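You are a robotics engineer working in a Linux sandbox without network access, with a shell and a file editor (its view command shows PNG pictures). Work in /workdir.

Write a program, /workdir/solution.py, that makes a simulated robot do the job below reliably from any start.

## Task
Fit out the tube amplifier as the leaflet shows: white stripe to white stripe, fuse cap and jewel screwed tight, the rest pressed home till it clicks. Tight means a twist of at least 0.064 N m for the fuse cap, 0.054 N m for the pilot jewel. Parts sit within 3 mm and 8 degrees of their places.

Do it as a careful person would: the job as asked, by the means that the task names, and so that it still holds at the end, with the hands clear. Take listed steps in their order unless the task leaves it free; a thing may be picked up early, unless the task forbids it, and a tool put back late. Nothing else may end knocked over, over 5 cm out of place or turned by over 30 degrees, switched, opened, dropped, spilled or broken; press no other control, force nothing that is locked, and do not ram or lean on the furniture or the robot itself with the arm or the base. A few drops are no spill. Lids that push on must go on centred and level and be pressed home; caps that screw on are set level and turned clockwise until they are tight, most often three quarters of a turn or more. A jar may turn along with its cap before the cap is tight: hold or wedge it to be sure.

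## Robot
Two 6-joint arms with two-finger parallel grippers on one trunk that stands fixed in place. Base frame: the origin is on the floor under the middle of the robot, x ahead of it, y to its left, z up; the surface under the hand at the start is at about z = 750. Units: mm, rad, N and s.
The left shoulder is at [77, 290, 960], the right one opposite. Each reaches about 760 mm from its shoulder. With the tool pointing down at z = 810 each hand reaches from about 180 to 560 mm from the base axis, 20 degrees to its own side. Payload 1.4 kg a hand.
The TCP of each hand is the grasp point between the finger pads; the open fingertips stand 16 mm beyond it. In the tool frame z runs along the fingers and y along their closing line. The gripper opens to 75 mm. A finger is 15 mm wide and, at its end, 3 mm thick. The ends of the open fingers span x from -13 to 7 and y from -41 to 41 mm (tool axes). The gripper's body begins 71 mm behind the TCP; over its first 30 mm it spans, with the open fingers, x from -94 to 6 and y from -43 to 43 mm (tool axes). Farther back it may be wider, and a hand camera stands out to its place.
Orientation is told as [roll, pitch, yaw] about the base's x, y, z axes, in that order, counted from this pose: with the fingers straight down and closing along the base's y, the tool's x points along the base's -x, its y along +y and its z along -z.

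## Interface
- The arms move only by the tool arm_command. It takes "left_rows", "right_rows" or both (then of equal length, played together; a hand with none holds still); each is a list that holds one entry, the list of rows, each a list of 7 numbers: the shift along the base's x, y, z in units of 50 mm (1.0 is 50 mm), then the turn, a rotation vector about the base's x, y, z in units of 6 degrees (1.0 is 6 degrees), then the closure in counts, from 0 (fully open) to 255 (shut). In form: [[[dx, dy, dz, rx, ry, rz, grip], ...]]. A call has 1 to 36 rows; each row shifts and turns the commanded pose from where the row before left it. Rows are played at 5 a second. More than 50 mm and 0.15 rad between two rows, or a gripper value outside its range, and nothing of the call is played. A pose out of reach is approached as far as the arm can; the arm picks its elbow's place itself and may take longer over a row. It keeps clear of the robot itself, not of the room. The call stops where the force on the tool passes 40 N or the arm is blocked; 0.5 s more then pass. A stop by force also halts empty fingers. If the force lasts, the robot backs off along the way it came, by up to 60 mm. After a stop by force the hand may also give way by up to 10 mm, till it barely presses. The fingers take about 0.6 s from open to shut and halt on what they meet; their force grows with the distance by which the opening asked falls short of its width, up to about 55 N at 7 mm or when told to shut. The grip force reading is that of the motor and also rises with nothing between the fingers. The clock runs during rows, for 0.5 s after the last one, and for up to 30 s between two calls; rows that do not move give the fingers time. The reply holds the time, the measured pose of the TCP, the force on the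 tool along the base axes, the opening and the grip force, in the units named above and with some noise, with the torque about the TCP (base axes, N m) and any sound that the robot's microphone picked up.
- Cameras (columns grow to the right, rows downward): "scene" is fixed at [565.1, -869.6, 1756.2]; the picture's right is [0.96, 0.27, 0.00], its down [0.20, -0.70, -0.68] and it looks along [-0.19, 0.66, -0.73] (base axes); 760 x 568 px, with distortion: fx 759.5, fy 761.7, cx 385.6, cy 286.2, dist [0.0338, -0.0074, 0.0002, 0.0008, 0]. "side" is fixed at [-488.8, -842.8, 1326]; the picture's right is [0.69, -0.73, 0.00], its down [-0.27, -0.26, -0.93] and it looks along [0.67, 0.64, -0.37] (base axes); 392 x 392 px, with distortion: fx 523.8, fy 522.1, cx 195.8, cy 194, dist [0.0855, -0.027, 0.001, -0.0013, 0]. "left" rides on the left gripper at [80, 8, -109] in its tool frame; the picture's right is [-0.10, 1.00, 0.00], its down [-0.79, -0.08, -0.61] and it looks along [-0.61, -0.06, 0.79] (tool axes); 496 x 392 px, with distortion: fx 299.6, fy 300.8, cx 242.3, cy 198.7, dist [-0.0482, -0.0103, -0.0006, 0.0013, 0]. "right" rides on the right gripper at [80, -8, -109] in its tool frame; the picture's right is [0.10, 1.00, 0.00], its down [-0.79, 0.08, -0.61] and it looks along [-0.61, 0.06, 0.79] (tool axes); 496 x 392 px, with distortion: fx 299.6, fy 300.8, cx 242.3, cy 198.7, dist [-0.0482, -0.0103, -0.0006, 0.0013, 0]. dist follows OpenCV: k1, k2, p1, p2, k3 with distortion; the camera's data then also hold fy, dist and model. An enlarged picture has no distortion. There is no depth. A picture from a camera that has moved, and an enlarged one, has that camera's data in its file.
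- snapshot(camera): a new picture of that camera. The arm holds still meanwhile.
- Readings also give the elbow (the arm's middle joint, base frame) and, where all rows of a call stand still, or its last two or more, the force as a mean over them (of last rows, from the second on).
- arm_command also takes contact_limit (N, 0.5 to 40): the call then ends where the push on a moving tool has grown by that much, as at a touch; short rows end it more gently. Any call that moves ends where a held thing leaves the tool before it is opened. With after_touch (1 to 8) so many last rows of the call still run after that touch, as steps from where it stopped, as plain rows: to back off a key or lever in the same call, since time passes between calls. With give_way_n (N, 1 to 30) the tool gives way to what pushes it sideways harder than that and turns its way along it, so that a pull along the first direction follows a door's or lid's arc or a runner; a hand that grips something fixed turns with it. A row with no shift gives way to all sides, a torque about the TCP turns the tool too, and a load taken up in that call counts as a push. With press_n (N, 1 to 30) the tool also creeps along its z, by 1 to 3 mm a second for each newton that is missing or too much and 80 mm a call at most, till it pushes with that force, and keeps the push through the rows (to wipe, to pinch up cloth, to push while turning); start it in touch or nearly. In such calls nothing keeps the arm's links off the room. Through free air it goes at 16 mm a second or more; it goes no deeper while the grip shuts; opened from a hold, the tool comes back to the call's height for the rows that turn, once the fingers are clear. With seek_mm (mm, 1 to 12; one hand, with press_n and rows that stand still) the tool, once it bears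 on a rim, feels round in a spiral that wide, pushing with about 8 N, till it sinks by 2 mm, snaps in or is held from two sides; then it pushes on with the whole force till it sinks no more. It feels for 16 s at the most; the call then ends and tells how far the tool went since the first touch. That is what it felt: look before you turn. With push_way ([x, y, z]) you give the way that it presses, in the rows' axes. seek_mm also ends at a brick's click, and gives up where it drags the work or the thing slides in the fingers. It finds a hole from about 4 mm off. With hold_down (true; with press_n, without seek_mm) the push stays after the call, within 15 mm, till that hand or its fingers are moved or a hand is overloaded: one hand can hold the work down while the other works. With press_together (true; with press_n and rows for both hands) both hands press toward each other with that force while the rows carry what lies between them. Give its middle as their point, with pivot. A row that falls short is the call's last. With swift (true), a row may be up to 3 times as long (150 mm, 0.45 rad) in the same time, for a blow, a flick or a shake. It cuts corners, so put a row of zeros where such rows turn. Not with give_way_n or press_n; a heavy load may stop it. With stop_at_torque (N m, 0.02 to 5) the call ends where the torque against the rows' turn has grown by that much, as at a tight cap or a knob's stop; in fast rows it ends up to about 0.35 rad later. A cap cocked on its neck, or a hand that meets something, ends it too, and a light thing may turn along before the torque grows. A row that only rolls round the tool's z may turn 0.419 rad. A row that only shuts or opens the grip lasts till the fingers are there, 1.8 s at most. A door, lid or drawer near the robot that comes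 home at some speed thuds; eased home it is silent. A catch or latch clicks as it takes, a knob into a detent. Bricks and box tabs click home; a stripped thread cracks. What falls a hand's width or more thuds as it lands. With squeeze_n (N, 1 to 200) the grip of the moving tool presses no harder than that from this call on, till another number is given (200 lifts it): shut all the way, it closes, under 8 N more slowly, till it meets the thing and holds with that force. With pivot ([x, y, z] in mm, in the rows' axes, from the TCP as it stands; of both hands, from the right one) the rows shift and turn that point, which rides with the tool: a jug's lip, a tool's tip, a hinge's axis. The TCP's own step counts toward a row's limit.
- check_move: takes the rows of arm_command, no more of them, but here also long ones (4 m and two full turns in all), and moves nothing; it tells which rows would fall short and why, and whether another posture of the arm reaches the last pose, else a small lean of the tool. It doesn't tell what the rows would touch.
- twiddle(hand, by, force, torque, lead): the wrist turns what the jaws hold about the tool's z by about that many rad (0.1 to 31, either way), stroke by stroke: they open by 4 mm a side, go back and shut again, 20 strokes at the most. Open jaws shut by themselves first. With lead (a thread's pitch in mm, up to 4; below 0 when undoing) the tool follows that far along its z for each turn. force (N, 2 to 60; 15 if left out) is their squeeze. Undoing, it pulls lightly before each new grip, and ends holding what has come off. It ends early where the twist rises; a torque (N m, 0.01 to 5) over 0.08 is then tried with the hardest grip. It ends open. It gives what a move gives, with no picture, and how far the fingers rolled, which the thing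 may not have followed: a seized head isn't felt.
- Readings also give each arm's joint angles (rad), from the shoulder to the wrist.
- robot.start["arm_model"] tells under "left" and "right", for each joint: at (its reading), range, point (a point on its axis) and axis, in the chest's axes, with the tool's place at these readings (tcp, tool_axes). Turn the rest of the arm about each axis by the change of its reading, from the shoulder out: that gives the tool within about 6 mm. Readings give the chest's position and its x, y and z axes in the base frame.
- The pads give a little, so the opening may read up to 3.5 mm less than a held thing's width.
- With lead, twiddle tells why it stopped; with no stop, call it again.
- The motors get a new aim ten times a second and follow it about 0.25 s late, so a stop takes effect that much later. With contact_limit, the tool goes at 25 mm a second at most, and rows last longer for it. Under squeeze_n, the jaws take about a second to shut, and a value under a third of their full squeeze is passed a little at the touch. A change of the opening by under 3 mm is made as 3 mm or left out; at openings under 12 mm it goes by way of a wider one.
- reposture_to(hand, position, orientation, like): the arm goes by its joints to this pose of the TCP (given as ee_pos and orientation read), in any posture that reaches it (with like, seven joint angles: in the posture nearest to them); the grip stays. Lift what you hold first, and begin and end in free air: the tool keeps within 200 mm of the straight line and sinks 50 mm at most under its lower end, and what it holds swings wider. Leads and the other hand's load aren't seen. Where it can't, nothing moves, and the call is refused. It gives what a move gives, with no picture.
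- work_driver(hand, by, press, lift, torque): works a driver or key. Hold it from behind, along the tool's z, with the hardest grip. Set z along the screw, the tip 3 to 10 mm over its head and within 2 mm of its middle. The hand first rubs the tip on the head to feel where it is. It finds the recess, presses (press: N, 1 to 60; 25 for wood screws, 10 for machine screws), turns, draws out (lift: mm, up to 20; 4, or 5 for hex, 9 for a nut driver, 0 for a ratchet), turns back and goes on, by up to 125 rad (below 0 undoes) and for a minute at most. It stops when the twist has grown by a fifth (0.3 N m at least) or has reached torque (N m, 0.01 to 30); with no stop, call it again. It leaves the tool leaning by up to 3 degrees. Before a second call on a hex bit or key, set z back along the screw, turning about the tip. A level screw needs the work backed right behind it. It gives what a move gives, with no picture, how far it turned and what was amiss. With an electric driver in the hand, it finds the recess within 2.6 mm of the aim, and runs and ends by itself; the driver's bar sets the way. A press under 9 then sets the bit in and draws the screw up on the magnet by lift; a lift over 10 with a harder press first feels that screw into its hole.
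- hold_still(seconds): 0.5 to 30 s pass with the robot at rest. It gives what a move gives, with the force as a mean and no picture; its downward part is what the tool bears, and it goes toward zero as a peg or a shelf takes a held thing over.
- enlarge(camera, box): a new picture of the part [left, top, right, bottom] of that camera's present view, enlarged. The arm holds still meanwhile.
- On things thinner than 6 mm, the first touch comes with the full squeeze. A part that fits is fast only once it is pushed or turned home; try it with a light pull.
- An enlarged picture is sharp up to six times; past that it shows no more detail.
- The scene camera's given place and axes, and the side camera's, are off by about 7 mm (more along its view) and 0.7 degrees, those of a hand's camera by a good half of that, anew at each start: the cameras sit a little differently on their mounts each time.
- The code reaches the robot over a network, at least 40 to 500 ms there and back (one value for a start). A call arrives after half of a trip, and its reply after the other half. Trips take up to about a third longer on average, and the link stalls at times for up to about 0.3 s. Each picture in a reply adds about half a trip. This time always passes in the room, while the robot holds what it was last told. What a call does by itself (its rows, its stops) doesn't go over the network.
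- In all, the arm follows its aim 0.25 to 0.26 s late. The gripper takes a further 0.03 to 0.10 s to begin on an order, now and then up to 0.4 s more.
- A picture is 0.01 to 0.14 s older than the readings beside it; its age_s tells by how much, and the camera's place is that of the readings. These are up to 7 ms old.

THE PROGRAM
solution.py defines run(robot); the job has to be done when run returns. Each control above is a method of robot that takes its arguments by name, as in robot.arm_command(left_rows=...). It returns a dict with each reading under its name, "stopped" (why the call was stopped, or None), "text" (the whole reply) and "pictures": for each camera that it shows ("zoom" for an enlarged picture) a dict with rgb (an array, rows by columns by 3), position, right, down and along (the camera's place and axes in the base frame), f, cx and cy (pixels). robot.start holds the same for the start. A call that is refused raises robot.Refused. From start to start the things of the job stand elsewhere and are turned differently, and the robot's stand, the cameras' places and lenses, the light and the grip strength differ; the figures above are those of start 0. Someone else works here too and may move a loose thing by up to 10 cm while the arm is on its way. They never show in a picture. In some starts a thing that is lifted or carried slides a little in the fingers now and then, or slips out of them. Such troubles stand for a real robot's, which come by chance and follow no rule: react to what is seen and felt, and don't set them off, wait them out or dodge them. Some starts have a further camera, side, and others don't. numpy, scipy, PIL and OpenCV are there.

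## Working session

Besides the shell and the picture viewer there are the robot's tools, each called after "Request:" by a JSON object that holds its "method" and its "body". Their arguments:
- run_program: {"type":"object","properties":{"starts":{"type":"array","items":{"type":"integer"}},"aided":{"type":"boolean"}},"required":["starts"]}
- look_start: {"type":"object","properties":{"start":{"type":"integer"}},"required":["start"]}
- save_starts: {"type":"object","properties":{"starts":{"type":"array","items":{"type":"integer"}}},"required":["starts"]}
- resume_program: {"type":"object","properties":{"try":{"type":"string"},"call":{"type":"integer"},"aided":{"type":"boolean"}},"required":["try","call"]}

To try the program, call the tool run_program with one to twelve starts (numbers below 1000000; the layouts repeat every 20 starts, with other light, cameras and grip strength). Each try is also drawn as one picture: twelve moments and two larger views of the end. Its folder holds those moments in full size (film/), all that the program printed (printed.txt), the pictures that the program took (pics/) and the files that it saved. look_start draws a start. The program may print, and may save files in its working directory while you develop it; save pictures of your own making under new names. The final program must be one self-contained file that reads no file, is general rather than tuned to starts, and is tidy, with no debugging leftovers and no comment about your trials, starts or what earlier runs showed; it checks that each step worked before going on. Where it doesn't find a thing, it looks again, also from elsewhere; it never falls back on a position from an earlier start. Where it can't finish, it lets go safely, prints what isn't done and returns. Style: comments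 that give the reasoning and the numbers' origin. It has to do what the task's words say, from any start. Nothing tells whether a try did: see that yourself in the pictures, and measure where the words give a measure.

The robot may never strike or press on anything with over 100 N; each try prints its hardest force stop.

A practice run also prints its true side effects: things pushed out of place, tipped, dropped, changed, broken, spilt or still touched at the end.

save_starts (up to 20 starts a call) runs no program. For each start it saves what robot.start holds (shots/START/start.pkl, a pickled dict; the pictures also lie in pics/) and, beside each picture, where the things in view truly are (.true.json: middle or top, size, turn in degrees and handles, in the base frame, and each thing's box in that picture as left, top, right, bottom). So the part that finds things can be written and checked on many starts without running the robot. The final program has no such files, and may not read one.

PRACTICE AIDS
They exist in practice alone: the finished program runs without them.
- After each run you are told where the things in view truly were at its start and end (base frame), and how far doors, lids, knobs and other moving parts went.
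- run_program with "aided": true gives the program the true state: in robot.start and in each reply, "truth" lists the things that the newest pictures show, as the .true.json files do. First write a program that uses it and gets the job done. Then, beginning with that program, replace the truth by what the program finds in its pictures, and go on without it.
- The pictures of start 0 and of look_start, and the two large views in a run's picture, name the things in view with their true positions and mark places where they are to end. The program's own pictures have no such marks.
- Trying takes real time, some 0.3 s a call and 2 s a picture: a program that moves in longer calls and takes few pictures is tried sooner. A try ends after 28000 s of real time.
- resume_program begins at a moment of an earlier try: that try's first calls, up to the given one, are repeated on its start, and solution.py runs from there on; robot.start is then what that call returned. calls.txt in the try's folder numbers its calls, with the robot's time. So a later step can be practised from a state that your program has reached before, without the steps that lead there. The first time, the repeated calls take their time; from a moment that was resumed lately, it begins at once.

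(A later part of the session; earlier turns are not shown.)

```bash
cd /workdir/runs/010_start10; grep -v "fit ov" printed.txt | grep -v "SAID: left joints allow[^|]*$" | cut -c1-220
```

```text
===== fuse
CHOSE fuse (np.float64(1.8666345902583292), 30, 0)
#42 hover t 52.2 tool [ -4.04 214.18  58.98] [  0.48 -29.81  -0.24] F [-0.2  0.7  0.8] T [-0.01  0.    0.01] op 22.7 gf 0.3 
#48 down t 62.3 tool [ -7.87 215.55  40.36] [  0.09 -29.67   0.16] F [-0.4  0.7 -1. ] T [-0.04 -0.05  0.  ] op 22.7 gf 0.0 
miss [ 0.08  0.6   0.63 -0.06 -0.25 -0.04]
#52 shut t 68.2 tool [ -6.94 213.71  41.14] [ -0.03 -30.03  -0.12] F [ 0.   0.3 -0.2] T [-0.01 -0.02  0.  ] op 5.1 gf 23.8 
in hand [18.05  0.88 37.09]
#56 lifted t 73.5 tool [ -7.48 214.83  74.48] [  0.2  -29.46  -0.14] F [-0.4 -0.5 -0.6] T [ 0.   -0.04  0.02] op 5.1 gf 25.0 
miss [ 0.15  0.03 -7.96 -0.03  0.03 -0.01]
miss [ 0.07  0.24 -0.52  0.05  0.12 -0.02]
miss [ 0.11  0.19 -0.39  0.03  0.09 -0.02]
#76 press 3 t 99.8 tool [-50.49  79.55  85.98] [  0.15 -30.03  -0.06] F [-0.9 -0.5  5. ] T [ 0.14  0.13 -0.03] op 5.1 gf 24.2 
   part [-47.56  80.52  44.84] [-0. -0.  1.]
   part [-47.69  80.33  44.98] [-0. -0.  1.]
#80 press 6 t 105.0 tool [-50.57  79.17  85.94] [  0.02 -30.08  -0.09] F [-0.8  1.1  8. ] T [0.11 0.2  0.  ] op 5.1 gf 24.4 
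   part [-47.61  80.06  44.8 ] [-0. -0.  1.]
#81 press 10 t 107.2 tool [-49.97  79.56  85.51] [  0.14 -30.12  -0.2 ] F [-2.5  1.9 11.4] T [0.1  0.1  0.05] op 5.1 gf 24.9 
   part [-46.97  80.52  44.37] [-0.01 -0.    1.  ]
#82 press 15 t 109.4 tool [-49.7   79.59  84.52] [  0.46 -30.74  -0.55] F [-3.8  2.6 16. ] T [0.16 0.19 0.  ] op 5.1 gf 24.4 
   part [-46.26  80.73  43.42] [-0.02 -0.01  1.  ]
#83 press 20 t 111.5 tool [-49.59  79.68  83.94] [  0.29 -30.9   -0.56] F [-6.6  3.7 20.5] T [0.26 0.23 0.04] op 5.1 gf 25.2 
   part [-46.03  80.71  42.85] [-0.02 -0.    1.  ]
#84 press 25 t 113.6 tool [-49.75  79.78  83.  ] [  0.31 -31.13  -0.69] F [-8.5  4.5 23.9] T [0.28 0.3  0.04] op 5.1 gf 24.7 
   part [-46.03  80.81  41.92] [-0.02 -0.    1.  ]
#85 press 30 t 115.8 tool [-50.38  79.95  79.56] [  0.94 -31.39  -1.3 ] F [-10.7   6.5  28.9] T [0.27 0.26 0.04] op 5.1 gf 24.5 
   part [-46.46  81.35  38.51] [-0.03 -0.01  1.  ]
   part [-46.46  81.35  38.51] [-0.03 -0.01  1.  ]
#89 press 1 t 121.4 tool [-49.28  79.56  85.08] [  0.29 -30.99  -0.79] F [-2.8  2.7  5.1] T [ 0.1   0.01 -0.01] op 5.1 gf 24.0 
   part [-45.65  80.57  43.99] [-0.02 -0.    1.  ]
#90 open t 123.5 tool [-49.35  82.68  85.65] [  1.37 -30.87  -0.98] F [-2.8  3.2  7. ] T [ 0.04 -0.04  0.01] op 19.8 gf 0.0 
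===== fuse cap
CHOSE fuse cap (np.float64(2.1615498681769956), 0, 60)
#104 hover t 141.0 tool [-63.64 214.4   48.85] [-0.18  0.14 60.46] F [-0.2 -0.1  0.9] T [0.03 0.01 0.02] op 40.0 gf 0.1 
#105 down t 144.3 tool [-63.97 215.33  23.25] [ 0.09  0.13 60.05] F [-0.8 -0.1  0.8] T [-0.02 -0.02  0.01] op 40.0 gf 0.0 
miss [ 0.21 -0.07 -0.74  0.27 -0.17 -0.02]
#109 shut t 149.7 tool [-65.   215.58  22.27] [ 0.35  0.5  59.85] F [-0.2 -0.6  1.1] T [-0.04  0.03 -0.03] op 23.0 gf 26.9 
in hand [-0.13 -1.56 22.2 ]
#113 lifted t 154.8 tool [-67.22 216.18  53.2 ] [ 0.78  0.53 59.74] F [-0.4 -0.2 -0.4] T [-0.03 -0.02 -0.03] op 23.0 gf 27.5 
miss [ 0.06  0.72 -7.79 -0.27 -0.24  0.05]
miss [ 0.37  0.91  0.59 -0.18 -0.18  0.04]
miss [ 0.48  0.74  0.51 -0.2  -0.2   0.09]
#135 press 3 t 183.3 tool [-49.33  79.33  88.26] [ 0.01  0.51 59.57] F [-0.3 -1.   4.2] T [0.14 0.02 0.03] op 23.0 gf 26.7 
   part [-48.03  78.48  66.06] [-0.    0.01  1.  ]
   part [-47.94  79.03  66.83] [-0.01  0.01  1.  ]
turned 20 yaw 39.9 cmd 40 FT [-2.03  1.93  4.07  0.08  0.05  0.02] z 88.4 xy [-2.26  0.42] op 23.0 
turned 40 yaw 19.8 cmd 20 FT [-2.    2.2   4.73 -0.    0.08  0.04] z 87.8 xy [-0.67  1.02] op 23.0 
turned 60 yaw -0.5 cmd -0 FT [-2.2   1.97  4.47 -0.01  0.08  0.02] z 88.1 xy [ 0.03 -1.79] op 23.0 
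turned 80 yaw -20.2 cmd -20 FT [-1.3   0.73  5.63  0.02  0.07  0.04] z 89.2 xy [-0.66 -1.35] op 23.0 
turned 100 yaw -40.2 cmd -40 FT [ 1.1  -2.23  6.13  0.11  0.15  0.06] z 88.9 xy [-1.41 -0.9 ] op 23.0 
turned 120 yaw -60.6 cmd -60 FT [-0.87 -0.7   5.03  0.01  0.09  0.05] z 88.8 xy [-1.13  0.41] op 23.0 
turned 140 yaw -80.3 cmd -80 FT [ 0.   -2.07  5.33  0.03  0.19  0.06] z 85.7 xy [-0.35 -0.01] op 23.0 
turned 160 yaw -100.4 cmd -100 FT [-1.4  -0.7   5.23  0.06  0.2   0.05] z 85.3 xy [-0.41  0.04] op 23.0 
#194 regrip t 267.4 tool [-47.87  80.08  91.36] [ 0.01 -0.12 59.94] F [-2.3  0.8 -0.3] T [-0.05 -0.05  0.03] op 23.0 gf 26.6 
turned 180 yaw 40.7 cmd 40 FT [-1.57  1.7   4.9   0.13  0.08  0.04] z 90.7 xy [-0.25 -0.73] op 23.0 
turned 200 yaw 19.9 cmd 20 FT [-1.    1.33  4.83  0.03  0.08  0.02] z 91.0 xy [0.35 0.43] op 23.0 
turned 220 yaw -0.2 cmd 0 FT [-0.97  2.37  5.23 -0.07  0.08  0.05] z 91.0 xy [-0.15 -0.25] op 23.0 
turned 240 yaw -19.9 cmd -20 FT [-1.23  1.7   4.83 -0.05  0.1   0.03] z 90.5 xy [-0.55 -1.35] op 23.0 
turned 260 yaw -39.5 cmd -40 FT [-2.53  1.43  5.13  0.   -0.12  0.05] z 90.6 xy [ 0.12 -0.29] op 23.0 
turned 280 yaw -60.1 cmd -60 FT [ 0.17 -1.53  5.97 -0.01 -0.03  0.03] z 90.6 xy [-0.29 -0.98] op 23.0 
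turned 300 yaw -80.4 cmd -80 FT [-0.03 -1.73  6.2   0.02  0.22  0.03] z 90.5 xy [-0.1  -0.79] op 23.0 
turned 320 yaw -100.0 cmd -100 FT [ 0.6  -1.13  6.07  0.07  0.23  0.06] z 90.6 xy [-0.06 -0.28] op 23.0 
#254 regrip t 353.3 tool [-48.13  80.03  90.74] [ 0.12 -0.19 60.06] F [ 0.9 -1.   0.2] T [0.05 0.08 0.01] op 23.0 gf 26.8 
turned 340 yaw 40.3 cmd 40 FT [-1.33  1.    4.67  0.11 -0.04  0.03] z 90.1 xy [0.5  0.57] op 23.0 
turned 360 yaw 20.8 cmd 20 FT [-1.17  2.4   4.53  0.03  0.06  0.04] z 90.3 xy [0.33 0.1 ] op 23.0 
turned 380 yaw -0.5 cmd 0 FT [-1.87  2.8   4.77 -0.17 -0.07  0.03] z 90.2 xy [ 0.55 -0.04] op 23.0 
turned 400 yaw -20.0 cmd -20 FT [0.83 0.47 6.1  0.01 0.05 0.04] z 89.9 xy [ 0.23 -0.75] op 23.0 
turned 420 yaw -39.8 cmd -40 FT [-0.27 -0.57  5.17  0.07  0.02  0.03] z 89.6 xy [-0.29 -1.17] op 23.0 
turned 440 yaw -59.8 cmd -60 FT [ 0.1  -0.07  4.73  0.02  0.02  0.05] z 89.9 xy [-0.37 -1.15] op 23.0 
turned 460 yaw -80.0 cmd -80 FT [ 0.7  -0.83  5.87  0.02 -0.04  0.03] z 89.3 xy [-0.21 -0.65] op 23.0 
turned 480 yaw -100.2 cmd -100 FT [ 0.93 -2.07  6.47  0.06  0.1   0.04] z 89.5 xy [-0.32 -0.47] op 23.0 
#314 regrip t 439.1 tool [-48.44  79.88  90.24] [ 0.14  0.15 59.96] F [0.7 0.4 1.1] T [-0.04 -0.03  0.01] op 23.0 gf 26.7 
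turned 500 yaw 40.0 cmd 40 FT [-1.73  1.37  5.37  0.02 -0.1   0.04] z 89.9 xy [-0.13 -0.19] op 23.0 
turned 520 yaw 20.7 cmd 20 FT [-1.47  2.33  4.43  0.09  0.15  0.04] z 89.8 xy [-0.28  0.05] op 23.0 
turned 540 yaw -0.1 cmd 0 FT [ 0.73  0.33  5.7   0.21  0.2  -0.01] z 89.8 xy [-0.13  0.07] op 23.0 
turned 560 yaw -20.0 cmd -20 FT [-0.83  1.27  4.47  0.06  0.1   0.02] z 89.7 xy [-0.13  0.29] op 23.0 
turned 580 yaw -40.1 cmd -40 FT [-1.93  1.2   5.17  0.16  0.05  0.03] z 89.3 xy [-0.45 -0.65] op 23.0 
turned 600 yaw -59.7 cmd -60 FT [ 1.3  -0.93  5.73  0.03  0.16  0.04] z 89.2 xy [-0.3  -0.63] op 23.0 
turned 620 yaw -80.2 cmd -80 FT [-0.67  0.2   5.57  0.02  0.13  0.06] z 89.2 xy [-0.26 -0.05] op 23.0 
turned 640 yaw -99.6 cmd -100 FT [ 0.1  -1.93  6.2   0.12  0.1   0.08] z 89.2 xy [ 0.24 -0.03] op 23.0 
#367 regrip t 517.0 tool [-48.05  80.18  90.82] [-0.02 -0.25 60.25] F [ 1.1 -1.6 -0.4] T [-0.01  0.08 -0.01] op 23.0 gf 25.9 
turned 644 yaw 56.4 cmd 56 FT [-2.1   1.13  2.37  0.06 -0.03  0.04] z 89.9 xy [0.27 0.75] op 23.0 
turned 648 yaw 52.6 cmd 52 FT [-3.    1.93  3.87  0.08 -0.07  0.04] z 89.8 xy [0.15 0.43] op 23.0 
turned 652 yaw 48.6 cmd 48 FT [-2.3   2.47  4.57  0.02 -0.05  0.02] z 89.7 xy [-0.11 -0.17] op 23.0 
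turned 656 yaw 45.2 cmd 44 FT [-0.83  1.73  5.63  0.07  0.1   0.04] z 89.8 xy [ 0.08 -0.17] op 23.0 
turned 660 yaw 40.9 cmd 40 FT [-0.7   2.07  4.93  0.05  0.08  0.03] z 89.9 xy [ 0.29 -0.02] op 23.0 
turned 664 yaw 37.3 cmd 36 FT [-1.97  3.07  4.13 -0.05  0.01  0.02] z 89.8 xy [ 0.47 -0.08] op 23.0 
turned 668 yaw 33.3 cmd 32 FT [-1.07  1.8   4.6   0.02  0.08  0.04] z 89.9 xy [ 0.54 -0.04] op 23.0 
turned 672 yaw 29.3 cmd 28 FT [-1.37  2.6   5.6   0.05  0.02  0.03] z 89.8 xy [ 0.55 -0.01] op 23.0 
turned 676 yaw 25.2 cmd 24 FT [-1.3   2.4   5.1   0.04  0.04  0.03] z 90.0 xy [0.68 0.09] op 23.0 
turned 680 yaw 21.1 cmd 20 FT [-0.3   2.7   4.97 -0.06  0.01  0.02] z 90.0 xy [ 0.71 -0.01] op 23.0 
turned 684 yaw 17.0 cmd 16 FT [-0.77  2.63  5.   -0.06 -0.03  0.03] z 90.0 xy [ 0.6  -0.27] op 23.0 
turned 688 yaw 13.1 cmd 12 FT [-1.17  2.1   5.27  0.07  0.01  0.05] z 90.1 xy [ 0.55 -0.18] op 23.0 
turned 692 yaw 9.4 cmd 8 FT [-1.2   2.27  4.8  -0.08 -0.03  0.04] z 90.1 xy [ 0.43 -0.24] op 23.0 
turned 696 yaw 5.1 cmd 4 FT [-1.27  2.33  5.3   0.09  0.05  0.04] z 90.0 xy [ 0.58 -0.4 ] op 23.0 
#427 open t 591.6 tool [-48.77  81.37  84.27] [0.75 0.59 5.08] F [ 0.  -0.3  1.7] T [ 0.07  0.01 -0.03] op 38.1 gf 0.1 
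===== jewel
CHOSE jewel (np.float64(6.305697252146571), 0, -75)
#442 hover t 610.5 tool [-65.09 277.33  47.5 ] [  0.15  -0.1  -75.06] F [-0.9 -0.2  0.6] T [ 0.    0.   -0.04] op 34.9 gf 0.1 
#444 down t 615.2 tool [-64.35 277.57  19.71] [ -0.1    0.17 -74.97] F [-1.3  1.   0.3] T [0.02 0.01 0.  ] op 34.9 gf 0.0 
miss [ 0.09 -0.66  0.33 -0.23 -0.22 -0.03]
#448 shut t 620.4 tool [-63.89 277.76  19.5 ] [ -0.15   0.28 -74.91] F [-0.5  0.3 -0.1] T [ 0.01 -0.01  0.01] op 17.9 gf 26.5 
in hand [-0.72 -0.36 19.51]
#452 lifted t 625.7 tool [-64.31 278.79  51.68] [ -0.55   0.63 -74.6 ] F [ 0.2  0.1 -1.7] T [ 0.01 -0.03  0.01] op 17.9 gf 26.6 
miss [ 0.01 -0.2  -7.91  0.14 -0.06 -0.11]
miss [-0.54  0.48  1.73 -0.01  0.11  0.05]
miss [-0.2   0.24 -0.98 -0.12  0.04  0.06]
#481 press 3 t 664.9 tool [-56.32  26.54  65.61] [ -0.07   0.17 -74.87] F [ 1.1 -1.2  3.7] T [ 0.05  0.01 -0.03] op 17.9 gf 26.5 
   part [-56.52  25.8   46.09] [-0.  0.  1.]
   part [-56.3   25.73  47.  ] [0. 0. 1.]
turned 20 yaw -94.4 cmd -95 FT [ 1.4  -1.83  5.27  0.12  0.14  0.05] z 66.5 xy [-0.61  0.05] op 17.9 
turned 40 yaw -114.4 cmd -115 FT [-0.2  -2.27  6.27  0.07  0.1   0.07] z 66.7 xy [-0.64 -0.32] op 17.9 
#513 regrip t 713.0 tool [-56.24  26.41  66.99] [-0.06  0.18 59.99] F [-0.8 -0.7  0.1] T [ 0.02 -0.03  0.02] op 17.9 gf 26.7 
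turned 44 yaw 56.2 cmd 56 FT [-2.1   1.97  2.3   0.03 -0.05  0.06] z 66.6 xy [-0.24  0.01] op 17.9 
turned 48 yaw 52.3 cmd 52 FT [-3.    2.43  4.43  0.04 -0.15  0.03] z 66.2 xy [0.04 0.17] op 17.9 
turned 52 yaw 48.8 cmd 48 FT [-1.87  2.1   4.3   0.06  0.02  0.05] z 66.3 xy [-0.6 -0. ] op 17.9 
turned 56 yaw 44.3 cmd 44 FT [-2.2   2.53  4.77 -0.05 -0.03  0.01] z 66.3 xy [-0.45 -0.08] op 17.9 
turned 60 yaw 40.6 cmd 40 FT [-1.83  2.6   5.    0.09  0.04  0.06] z 66.2 xy [-0.23 -0.2 ] op 17.9 
turned 64 yaw 36.6 cmd 36 FT [-1.5   2.17  5.7   0.07  0.04  0.02] z 66.4 xy [-0.15 -0.14] op 17.9 
turned 68 yaw 32.7 cmd 32 FT [-1.9   2.9   4.77 -0.1   0.05  0.02] z 66.2 xy [-0.22 -0.24] op 17.9 
turned 72 yaw 29.1 cmd 28 FT [-1.1   1.63  5.    0.    0.08  0.02] z 66.3 xy [-0.18 -0.21] op 17.9 
turned 76 yaw 24.4 cmd 24 FT [-0.6   1.03  5.43  0.06  0.08  0.01] z 66.4 xy [ 0.17 -0.08] op 17.9 
turned 80 yaw 21.0 cmd 20 FT [-1.4   2.    4.77  0.02  0.03  0.05] z 66.5 xy [0.15 0.3 ] op 17.9 
turned 84 yaw 16.6 cmd 16 FT [-2.63  2.43  4.53 -0.01  0.01  0.04] z 66.3 xy [0.28 0.28] op 17.9 
turned 88 yaw 12.8 cmd 12 FT [-1.03  1.53  5.43  0.1   0.05  0.05] z 66.1 xy [ 0.18 -0.12] op 17.9 
turned 92 yaw 8.9 cmd 8 FT [-1.9   2.23  5.6   0.01  0.05  0.04] z 66.0 xy [ 0.18 -0.13] op 17.9 
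turned 96 yaw 4.9 cmd 4 FT [-1.87  1.9   5.03  0.03 -0.02  0.05] z 66.3 xy [ 0.43 -0.03] op 17.9 
#573 open t 787.9 tool [-56.    26.24  62.9 ] [0.29 0.36 4.69] F [-0.9  1.4  3.6] T [0.   0.03 0.07] op 32.6 gf 0.0 
```

Request:
{"method": "run_program", "body": {"starts": [10,11,12,13]}}

```text
start 10: the program ran to its end; ended at 309 s after 187 calls; force stops 0; side effects: none; picture: runs/011_start10/film.png
truly, at the start (base frame, mm): mains fuse middle [388.0, 195.0, 776.0], turned -90.0 degrees; fuse cap middle [328.0, 195.0, 770.0], turned -90.0 degrees; pilot jewel middle [328.0, 257.0, 770.0], turned -90.0 degrees; amplifier knob middle [328.0, -235.0, 768.0], turned -90.0 degrees; amplifier knob middle [328.0, -297.0, 768.0], turned -90.0 degrees; amplifier knob middle [328.0, -359.0, 768.0], turned -90.0 degrees; preamp tube middle [392.0, -235.0, 788.0], turned -90.0 degrees; preamp tube middle [392.0, -297.0, 788.0], turned -90.0 degrees; preamp tube middle [392.0, -359.0, 788.0], turned -90.0 degrees; tube shield middle [456.0, -235.0, 791.0], turned -90.0 degrees; tube shield middle [456.0, -297.0, 791.0], turned -90.0 degrees; tube shield middle [456.0, -359.0, 791.0], turned -90.0 degrees; rectifier tube middle [454.0, 195.0, 810.0], turned -90.0 degrees; power tube middle [454.0, 257.0, 806.0], turned -90.0 degrees; power tube middle [454.0, 319.0, 806.0], turned -90.0 degrees; filter can middle [388.0, 319.0, 800.0], turned -90.0 degrees
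truly, at the end (base frame, mm): mains fuse middle [388.0, 195.0, 776.0], turned -90.0 degrees; fuse cap middle [344.0, 60.0, 831.0], turned -96.0 degrees; pilot jewel middle [328.0, 257.0, 770.0], turned -90.0 degrees; amplifier knob middle [328.0, -235.0, 768.0], turned -90.0 degrees; amplifier knob middle [328.0, -297.0, 768.0], turned -90.0 degrees; amplifier knob middle [328.0, -359.0, 768.0], turned -90.0 degrees; preamp tube middle [392.0, -235.0, 788.0], turned -90.0 degrees; preamp tube middle [392.0, -297.0, 788.0], turned -90.0 degrees; preamp tube middle [392.0, -359.0, 788.0], turned -90.0 degrees; tube shield middle [456.0, -235.0, 791.0], turned -90.0 degrees; tube shield middle [456.0, -297.0, 791.0], turned -90.0 degrees; tube shield middle [456.0, -359.0, 791.0], turned -90.0 degrees; rectifier tube middle [454.0, 195.0, 810.0], turned -90.0 degrees; power tube middle [454.0, 257.0, 806.0], turned -90.0 degrees; power tube middle [454.0, 319.0, 806.0], turned -90.0 degrees; filter can middle [388.0, 319.0, 800.0], turned -90.0 degrees
ool's z of: [3.142, -0.873]
[-1.85  1.05  0.25  0.04 -0.01  0.22]
#150 on 30 t 263.7 tool [-45.79  81.23  90.01] [ 0.81  2.57 23.19] F [-4.9  4.1  0.3] T [-0.04 -0.01  0.38] op 23.0 gf 27.1 
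   SAID: left joints allow a turn about the tool's z of: [3.142, -1.047]
[-1.3   0.05  0.15  0.03  0.04  0.2 ]
#153 on 30 t 267.1 tool [-44.94  80.87  90.24] [ 0.69  3.08 19.31] F [ 1.4 -1.3 -0.2] T [0.03 0.04 0.23] op 23.0 gf 28.4 
   SAID: left joints allow a turn about the tool's z of: [3.142, -1.047]
[-0.7   1.15  0.25 -0.06  0.01  0.21]
#156 on 30 t 270.7 tool [-45.9   80.52  90.12] [ 0.65  3.48 14.95] F [-5.3  1.1  0.3] T [-0.03 -0.1   0.33] op 23.0 gf 27.0 
   SAID: left joints allow a turn about the tool's z of: [2.967, -1.222]
[-2.3   1.05 -0.05  0.07 -0.    0.18]
   fit ov019 #161 place_camera/look step [-0.92 -0.4   0.1   0.05  0.14 -0.14] sd [0.06 0.06 0.09 0.03 0.06 0.02] share 0.90 n 918 0.3s
#163 on 55 t 278.9 tool [-45.04  80.61  89.72] [ 0.83  3.78 13.6 ] F [-3.3  2.2  0.1] T [-0.32 -0.27  0.82] op 23.0 gf 55.9 
   SAID: left joints allow a turn about the tool's z of: [2.967, -1.222]
[-2.9   0.9   0.1  -0.07 -0.12  0.54]
#166 on 55 t 282.3 tool [-45.55  80.22  89.71] [0.77 4.4  9.82] F [-7.6  4.5  0.1] T [-0.45 -0.45  0.79] op 23.0 gf 55.2 
   SAID: left joints allow a turn about the tool's z of: [2.793, -1.222]
[-3.3   1.4   0.3  -0.1  -0.16  0.52]
#169 on 55 t 285.8 tool [-46.18  79.96  89.82] [0.62 4.79 5.34] F [-8.2  4.7 -0.2] T [-0.34 -0.42  0.64] op 22.7 gf 53.8 
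   SAID: left joints allow a turn about the tool's z of: [2.793, -1.396]
[-2.15  1.65 -0.5  -0.06 -0.11  0.49]
#172 on 55 t 289.2 tool [-45.48  79.45  90.25] [0.6  5.33 2.52] F [ 1.9 -2.6  0.7] T [-0.15 -0.28  0.99] op 22.7 gf 55.0 
   SAID: left joints allow a turn about the tool's z of: [2.793, -1.396]
[-0.1  -0.9  -0.1   0.04 -0.1   0.67]
#175 on 55 t 292.7 tool [-45.29  79.67  89.85] [ 0.32  5.57 -0.93] F [-7.5  4.3 -0.1] T [-0.31 -0.38  1.11] op 23.0 gf 55.1 
   SAID: left joints allow a turn about the tool's z of: [2.618, -1.571]
[-2.7   1.2   0.55 -0.06 -0.03  0.77]
   fit ov020 #180 place_camera/look step [-0.4  -0.12  0.2  -0.08  0.04 -0.18] sd [0.07 0.06 0.09 0.03 0.07 0.02] share 0.90 n 863 0.3s
#181 open t 299.7 tool [-45.33  80.65  91.35] [-0.19  5.56 -5.93] F [-1.3  2.4 -1.7] T [-0.07 -0.07  0.08] op 38.1 gf 0.1 
   fit ov021 #185 place_camera/look step [ 0.51  0.34 -0.1   0.01 -0.    0.18] sd [0.11 0.05 0.1  0.03 0.07 0.02] share 0.87 n 994 0.3s
real time 587 in calls 579

start 11: the program ran to its end; ended at 220 s after 174 calls; force stops 0; side effects: none; picture: runs/011_start11/film.png
truly, at the start (base frame, mm): mains fuse middle [388.0, 195.0, 776.0], turned -90.0 degrees; fuse cap middle [328.0, 195.0, 770.0], turned -90.0 degrees; pilot jewel middle [328.0, 257.0, 770.0], turned -90.0 degrees; amplifier knob middle [328.0, -235.0, 768.0], turned -90.0 degrees; amplifier knob middle [328.0, -297.0, 768.0], turned -90.0 degrees; amplifier knob middle [328.0, -359.0, 768.0], turned -90.0 degrees; preamp tube middle [392.0, -235.0, 788.0], turned -90.0 degrees; preamp tube middle [392.0, -297.0, 788.0], turned -90.0 degrees; preamp tube middle [392.0, -359.0, 788.0], turned -90.0 degrees; tube shield middle [456.0, -235.0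, 791.0], turned -90.0 degrees; tube shield middle [456.0, -297.0, 791.0], turned -90.0 degrees; tube shield middle [456.0, -359.0, 791.0], turned -90.0 degrees; rectifier tube middle [454.0, 195.0, 810.0], turned -90.0 degrees; power tube middle [454.0, 257.0, 806.0], turned -90.0 degrees; power tube middle [454.0, 319.0, 806.0], turned -90.0 degrees; filter can middle [388.0, 319.0, 800.0], turned -90.0 degrees
truly, at the end (base frame, mm): mains fuse middle [388.0, 195.0, 776.0], turned -90.0 degrees; fuse cap middle [328.0, 195.0, 770.0], turned -90.0 degrees; pilot jewel middle [336.0, 6.0, 815.0], turned -90.0 degrees; amplifier knob middle [328.0, -235.0, 768.0], turned -90.0 degrees; amplifier knob middle [328.0, -297.0, 768.0], turned -90.0 degrees; amplifier knob middle [328.0, -359.0, 768.0], turned -90.0 degrees; preamp tube middle [392.0, -235.0, 788.0], turned -90.0 degrees; preamp tube middle [392.0, -297.0, 788.0], turned -90.0 degrees; preamp tube middle [392.0, -359.0, 788.0], turned -90.0 degrees; tube shield middle [456.0, -235.0, 791.0], turned -90.0 degrees; tube shield middle [456.0, -297.0, 791.0], turned -90.0 degrees; tube shield middle [456.0, -359.0, 791.0], turned -90.0 degrees; rectifier tube middle [454.0, 195.0, 810.0], turned -90.0 degrees; power tube middle [454.0, 257.0, 806.0], turned -90.0 degrees; power tube middle [454.0, 319.0, 806.0], turned -90.0 degrees; filter can middle [388.0, 319.0, 800.0], turned -90.0 degrees
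1.25 -0.07 -0.1   0.15]
#137 on 30 t 184.0 tool [-55.9   25.4   66.79] [  0.04  -0.92 -86.56] F [ 2.8 -3.9  1.4] T [-0.02  0.07  0.24] op 18.1 gf 28.1 
   SAID: left joints allow a turn about the tool's z of: [1.396, -2.793]
[ 2.55 -1.25  0.8  -0.03  0.05  0.24]
#140 on 30 t 186.6 tool [-56.03  25.55  67.05] [  0.03  -1.13 -90.99] F [ 2.7 -3.3  1.6] T [ 0.02 -0.04  0.24] op 18.1 gf 27.9 
   SAID: left joints allow a turn about the tool's z of: [1.222, -2.967]
[ 2.25 -1.95  0.75 -0.01  0.07  0.2 ]
#143 on 30 t 189.2 tool [-56.2   25.5   66.81] [  0.17  -0.69 -95.25] F [ 1.4 -2.1  1.4] T [-0.05  0.03  0.15] op 17.9 gf 27.6 
   SAID: left joints allow a turn about the tool's z of: [1.222, -2.967]
[ 2.05 -2.25  1.85  0.01  0.07  0.16]
   fit ov018 #148 place_camera/look step [-0.31 -0.98  0.15 -0.28 -0.01 -0.03] sd [0.04 0.08 0.08 0.07 0.05 0.04] share 0.82 n 557 0.3s
#150 on 55 t 194.8 tool [-55.93  26.46  66.94] [  0.29  -0.84 -98.85] F [ 2.7 -4.6  2.2] T [-0.02  0.05  0.24] op 17.8 gf 56.7 
   SAID: left joints allow a turn about the tool's z of: [1.047, -2.967]
[ 1.25 -2.15  0.5  -0.07  0.04  0.14]
#153 on 55 t 197.4 tool [-56.   26.3  66.9] [   0.35   -0.92 -102.48] F [ 1.5 -1.4  0.9] T [-0.01  0.    0.27] op 17.6 gf 57.2 
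   SAID: left joints allow a turn about the tool's z of: [1.047, -3.142]
[ 1.35 -0.95  0.65 -0.11  0.01  0.19]
#156 on 55 t 200.0 tool [-56.07  26.02  66.94] [   0.74   -0.94 -105.89] F [ 2.9 -4.   0.3] T [-0.1   0.23  0.4 ] op 17.6 gf 56.9 
   SAID: left joints allow a turn about the tool's z of: [1.047, -3.142]
[ 2.75 -1.6   1.1  -0.1   0.14  0.34]
#159 on 55 t 202.7 tool [-56.13  25.78  67.04] [   0.64   -1.19 -109.47] F [ 3.  -4.8  2. ] T [-0.03  0.13  0.51] op 17.8 gf 57.0 
   SAID: left joints allow a turn about the tool's z of: [0.873, -3.316]
[ 0.8  -0.85  0.15 -0.12  0.07  0.39]
#162 on 55 t 205.3 tool [-56.11  26.    67.05] [   0.9    -1.31 -113.58] F [ 2.9 -3.6  1.1] T [-0.06  0.15  0.4 ] op 17.8 gf 57.5 
   SAID: left joints allow a turn about the tool's z of: [0.873, -3.316]
[ 1.45 -2.35  0.8  -0.1   0.15  0.33]
   fit ov019 #167 place_camera/look step [-0.18 -0.49  0.21 -0.11 -0.13 -0.24] sd [0.04 0.07 0.08 0.06 0.04 0.03] share 0.77 n 636 0.3s
#168 open t 210.4 tool [-55.76  25.79  66.42] [   0.63   -1.25 -115.34] F [ 2.6 -1.3 -0.1] T [0.01 0.03 0.07] op 32.8 gf 0.2 
   fit ov020 #172 place_camera/look step [0.37 0.47 0.11 0.05 0.06 0.31] sd [0.06 0.07 0.1  0.07 0.04 0.03] share 0.77 n 773 0.3s
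real time 468 in calls 461

start 12: the program ran to its end; ended at 321 s after 219 calls; force stops 0; side effects: none; picture: runs/011_start12/film.png
truly, at the start (base frame, mm): mains fuse middle [388.0, 195.0, 776.0], turned -90.0 degrees; fuse cap middle [328.0, 195.0, 770.0], turned -90.0 degrees; pilot jewel middle [328.0, 257.0, 770.0], turned -90.0 degrees; amplifier knob middle [328.0, -235.0, 768.0], turned -90.0 degrees; amplifier knob middle [328.0, -297.0, 768.0], turned -90.0 degrees; amplifier knob middle [328.0, -359.0, 768.0], turned -90.0 degrees; preamp tube middle [392.0, -235.0, 788.0], turned -90.0 degrees; preamp tube middle [392.0, -297.0, 788.0], turned -90.0 degrees; preamp tube middle [392.0, -359.0, 788.0], turned -90.0 degrees; tube shield middle [456.0, -235.0, 791.0], turned -90.0 degrees; tube shield middle [456.0, -297.0, 791.0], turned -90.0 degrees; tube shield middle [456.0, -359.0, 791.0], turned -90.0 degrees; rectifier tube middle [454.0, 195.0, 810.0], turned -90.0 degrees; power tube middle [454.0, 257.0, 806.0], turned -90.0 degrees; power tube middle [454.0, 319.0, 806.0], turned -90.0 degrees; filter can middle [388.0, 319.0, 800.0], turned -90.0 degrees
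truly, at the end (base frame, mm): mains fuse middle [389.0, 195.0, 776.0], turned -90.0 degrees; fuse cap middle [329.0, 195.0, 770.0], turned -90.0 degrees; pilot jewel middle [329.0, 257.0, 770.0], turned -90.0 degrees; amplifier knob middle [339.0, -50.0, 816.0], turned -89.0 degrees; amplifier knob middle [328.0, -297.0, 768.0], turned -90.0 degrees; amplifier knob middle [328.0, -359.0, 768.0], turned -90.0 degrees; preamp tube middle [385.0, 10.0, 836.0], turned -88.0 degrees; preamp tube middle [392.0, -297.0, 788.0], turned -90.0 degrees; preamp tube middle [392.0, -359.0, 788.0], turned -90.0 degrees; tube shield middle [385.0, 10.0, 837.0], turned -88.0 degrees; tube shield middle [456.0, -297.0, 791.0], turned -90.0 degrees; tube shield middle [456.0, -359.0, 791.0], turned -90.0 degrees; rectifier tube middle [455.0, 195.0, 810.0], turned -90.0 degrees; power tube middle [455.0, 257.0, 806.0], turned -90.0 degrees; power tube middle [455.0, 319.0, 806.0], turned -90.0 degrees; filter can middle [389.0, 319.0, 800.0], turned -90.0 degrees
0.14 0.06 0.1  0.03 0.06 0.02] share 0.84 n 1035 0.4s
miss [ 0.13  0.47 -0.79  0.03  0.04 -0.11]
#200 press 3 t 287.9 tool [-12.14  27.76 117.54] [ -0.02 -19.89  15.03] F [-0.3  1.6  1. ] T [-0.03  0.05 -0.02] op 28.1 gf 26.8 
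   SAID: right joints allow a turn about the tool's z of: [1.396, -2.618]
   part [-7.88 29.37 65.89] [-0.  0.  1.]
   fit ov036 #203 place_camera/look step [ 0.06 -0.26  0.57 -0.02 -0.02 -0.08] sd [0.07 0.05 0.07 0.03 0.05 0.02] share 0.83 n 999 0.4s
   part [-8.06 29.65 65.22] [-0.  0.  1.]
#204 press 10 t 293.4 tool [-12.39  28.13 109.45] [  0.02 -19.87  15.23] F [1.5 1.5 7.4] T [ 0.02  0.1  -0.02] op 28.1 gf 26.7 
   SAID: right joints allow a turn about the tool's z of: [1.396, -2.618]
   part [-8.17 29.78 57.8 ] [-0.  0.  1.]
#205 press 15 t 295.6 tool [-12.47  27.68 108.81] [  0.28 -20.33  15.37] F [-0.1  0.5 11.8] T [-0.2   0.11 -0.07] op 28.1 gf 26.4 
   SAID: right joints allow a turn about the tool's z of: [1.396, -2.618]
   part [-7.92 29.68 57.2 ] [-0.01 -0.01  1.  ]
#206 press 20 t 297.8 tool [-12.65  27.63 107.89] [  0.49 -20.79  15.29] F [-2.4 -1.3 16.5] T [-0.22  0.21 -0.09] op 28.1 gf 27.1 
   SAID: right joints allow a turn about the tool's z of: [1.396, -2.618]
   part [-7.74 29.91 56.33] [-0.01 -0.01  1.  ]
#207 press 25 t 300.1 tool [-11.81  27.86 106.76] [  0.51 -21.42  15.44] F [-3.9 -3.1 22.6] T [-0.26  0.13 -0.07] op 28.1 gf 26.6 
   SAID: right joints allow a turn about the tool's z of: [1.396, -2.618]
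   part [-6.36 30.32 55.25] [-0.02 -0.01  1.  ]
#208 press 30 t 302.3 tool [ -6.34  30.13 103.51] [  0.54 -23.19  15.66] F [-7.9 -5.5 24.7] T [-0.26  0.25 -0.03] op 28.1 gf 26.9 
   SAID: right joints allow a turn about the tool's z of: [1.396, -2.618]
   part [ 0.62 33.07 52.22] [-0.05 -0.02  1.  ]
   fit ov037 #211 place_camera/look step [ 0.39  0.22 -1.56  0.12  0.23 -0.03] sd [0.06 0.05 0.06 0.02 0.05 0.03] share 0.79 n 803 0.3s
   part [-2.21 32.17 32.66] [-0.04 -0.01  1.  ]
#212 press 1 t 308.1 tool [-8.35 29.72 85.35] [  0.05 -22.    15.98] F [-3.8 -4.   5.2] T [ 0.03 -0.08  0.09] op 27.7 gf 26.0 
   SAID: right joints allow a turn about the tool's z of: [1.396, -2.618]
   part [-2.32 31.98 33.9 ] [-0.04 -0.01  1.  ]
#213 open t 309.9 tool [-11.08  27.79  73.52] [ -0.58 -20.52  15.52] F [-0.6 -0.6  1.7] T [-0.08  0.    0.  ] op 43.9 gf 0.1 
   fit ov038 #217 place_camera/look step [ 0.63 -0.73  1.72 -0.03 -0.02 -0.1 ] sd [0.06 0.03 0.06 0.02 0.04 0.02] share 0.86 n 1062 0.3s
real time 500 in calls 486

start 13: the program ran to its end; ended at 294 s after 221 calls; force stops 0; side effects: none; picture: runs/011_start13/film.png
truly, at the start (base frame, mm): mains fuse middle [388.0, 195.0, 776.0], turned -90.0 degrees; fuse cap middle [328.0, 195.0, 770.0], turned -90.0 degrees; pilot jewel middle [328.0, 257.0, 770.0], turned -90.0 degrees; amplifier knob middle [328.0, -235.0, 768.0], turned -90.0 degrees; amplifier knob middle [328.0, -297.0, 768.0], turned -90.0 degrees; amplifier knob middle [328.0, -359.0, 768.0], turned -90.0 degrees; preamp tube middle [392.0, -235.0, 788.0], turned -90.0 degrees; preamp tube middle [392.0, -297.0, 788.0], turned -90.0 degrees; preamp tube middle [392.0, -359.0, 788.0], turned -90.0 degrees; tube shield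 middle [456.0, -235.0, 791.0], turned -90.0 degrees; tube shield middle [456.0, -297.0, 791.0], turned -90.0 degrees; tube shield middle [456.0, -359.0, 791.0], turned -90.0 degrees; rectifier tube middle [454.0, 195.0, 810.0], turned -90.0 degrees; power tube middle [454.0, 257.0, 806.0], turned -90.0 degrees; power tube middle [454.0, 319.0, 806.0], turned -90.0 degrees; filter can middle [388.0, 319.0, 800.0], turned -90.0 degrees
truly, at the end (base frame, mm): mains fuse middle [388.0, 195.0, 776.0], turned -90.0 degrees; fuse cap middle [328.0, 195.0, 770.0], turned -90.0 degrees; pilot jewel middle [328.0, 257.0, 770.0], turned -90.0 degrees; amplifier knob middle [328.0, -235.0, 768.0], turned -90.0 degrees; amplifier knob middle [328.0, -297.0, 768.0], turned -90.0 degrees; amplifier knob middle [328.0, -359.0, 768.0], turned -90.0 degrees; preamp tube middle [392.0, -235.0, 788.0], turned -90.0 degrees; preamp tube middle [392.0, -297.0, 788.0], turned -90.0 degrees; preamp tube middle [392.0, -359.0, 788.0], turned -90.0 degrees; tube shield middle [456.0, -235.0, 791.0], turned -90.0 degrees; tube shield middle [456.0, -297.0, 791.0], turned -90.0 degrees; tube shield middle [456.0, -359.0, 791.0], turned -90.0 degrees; rectifier tube middle [436.0, 42.0, 855.0], turned -89.0 degrees; power tube middle [519.0, -63.0, 766.0], turned -1.0 degrees; power tube middle [454.0, 319.0, 806.0], turned -90.0 degrees; filter can middle [366.0, 110.0, 845.0], turned -91.0 degrees
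place_camera/look step [-0.19 -0.12 -0.03 -0.03  0.08  0.01] sd [0.1  0.13 0.17 0.07 0.06 0.04] share 0.85 n 494 0.3s
miss [-2.41  1.62 -4.15  0.19  0.47 -0.08]
   fit ov035 #202 place_camera/look step [-0.04  0.2   0.02 -0.1  -0.05 -0.13] sd [0.11 0.16 0.18 0.08 0.07 0.05] share 0.84 n 445 0.3s
miss [-0.12 -0.    0.73 -0.19 -0.14 -0.07]
#203 press 3 t 266.1 tool [ 44.11  64.41 119.98] [  0.35 -19.47 -75.07] F [ 2.1 -1.7  3.7] T [0.08 0.07 0.01] op 37.7 gf 33.0 
   SAID: left joints allow a turn about the tool's z of: [1.222, -2.793]
   part [44.24 62.38 46.37] [ 0.   -0.01  1.  ]
   fit ov036 #206 place_camera/look step [ 0.3   0.18 -0.01  0.05  0.06 -0.02] sd [0.11 0.16 0.21 0.09 0.07 0.05] share 0.83 n 421 0.3s
   part [44.02 62.14 46.41] [-0. -0.  1.]
#207 press 10 t 270.7 tool [ 43.37  64.44 119.07] [  0.79 -19.96 -75.11] F [0.8 0.7 8. ] T [ 0.17  0.14 -0.02] op 37.7 gf 33.1 
   SAID: left joints allow a turn about the tool's z of: [1.222, -2.793]
   part [44.18 61.93 45.48] [-0.01  0.    1.  ]
#208 press 15 t 272.8 tool [ 43.42  64.94 118.23] [  1.05 -20.27 -75.1 ] F [-0.1  0.4 12.9] T [0.3  0.3  0.01] op 37.7 gf 33.3 
   SAID: left joints allow a turn about the tool's z of: [1.222, -2.793]
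   part [44.65 62.13 44.66] [-0.01  0.01  1.  ]
#209 press 20 t 274.9 tool [ 43.28  65.47 117.22] [  1.45 -20.75 -75.03] F [-4.7  2.5 16.6] T [ 0.32  0.31 -0.01] op 37.7 gf 32.8 
   SAID: left joints allow a turn about the tool's z of: [1.222, -2.793]
   part [45.14 62.19 43.68] [-0.02  0.01  1.  ]
#210 press 25 t 277.0 tool [ 43.26  64.2  115.56] [  1.54 -21.28 -75.06] F [-4.1  4.5 21. ] T [ 0.18  0.35 -0.13] op 37.7 gf 32.6 
   SAID: left joints allow a turn about the tool's z of: [1.222, -2.793] | heard: snap
   part [45.4  60.29 42.06] [-0.03  0.02  1.  ]
   fit ov037 #213 place_camera/look step [ 0.44 -0.43 -2.61  0.28  0.1  -0.11] sd [0.1  0.16 0.22 0.09 0.07 0.05] share 0.84 n 416 0.3s
   part [45.09 60.39 44.69] [-0.03  0.02  1.  ]
#214 press 1 t 282.1 tool [ 42.38  64.61 119.96] [  1.45 -21.39 -74.97] F [-8.   5.2  8. ] T [-0.03 -0.21  0.08] op 37.7 gf 32.3 
   SAID: left joints allow a turn about the tool's z of: [1.222, -2.793]
   part [44.46 60.55 46.46] [-0.03  0.02  1.  ]
#215 open t 283.7 tool [42.95 65.47 98.86] [  0.45 -20.13 -74.76] F [-0.8  0.   0.2] T [0.01 0.06 0.06] op 54.6 gf 0.0 
   fit ov038 #219 place_camera/look step [-0.55 -0.96  1.14 -0.17  0.01 -0.02] sd [0.13 0.13 0.2  0.05 0.06 0.03] share 0.87 n 753 0.3s
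real time 480 in calls 466
```

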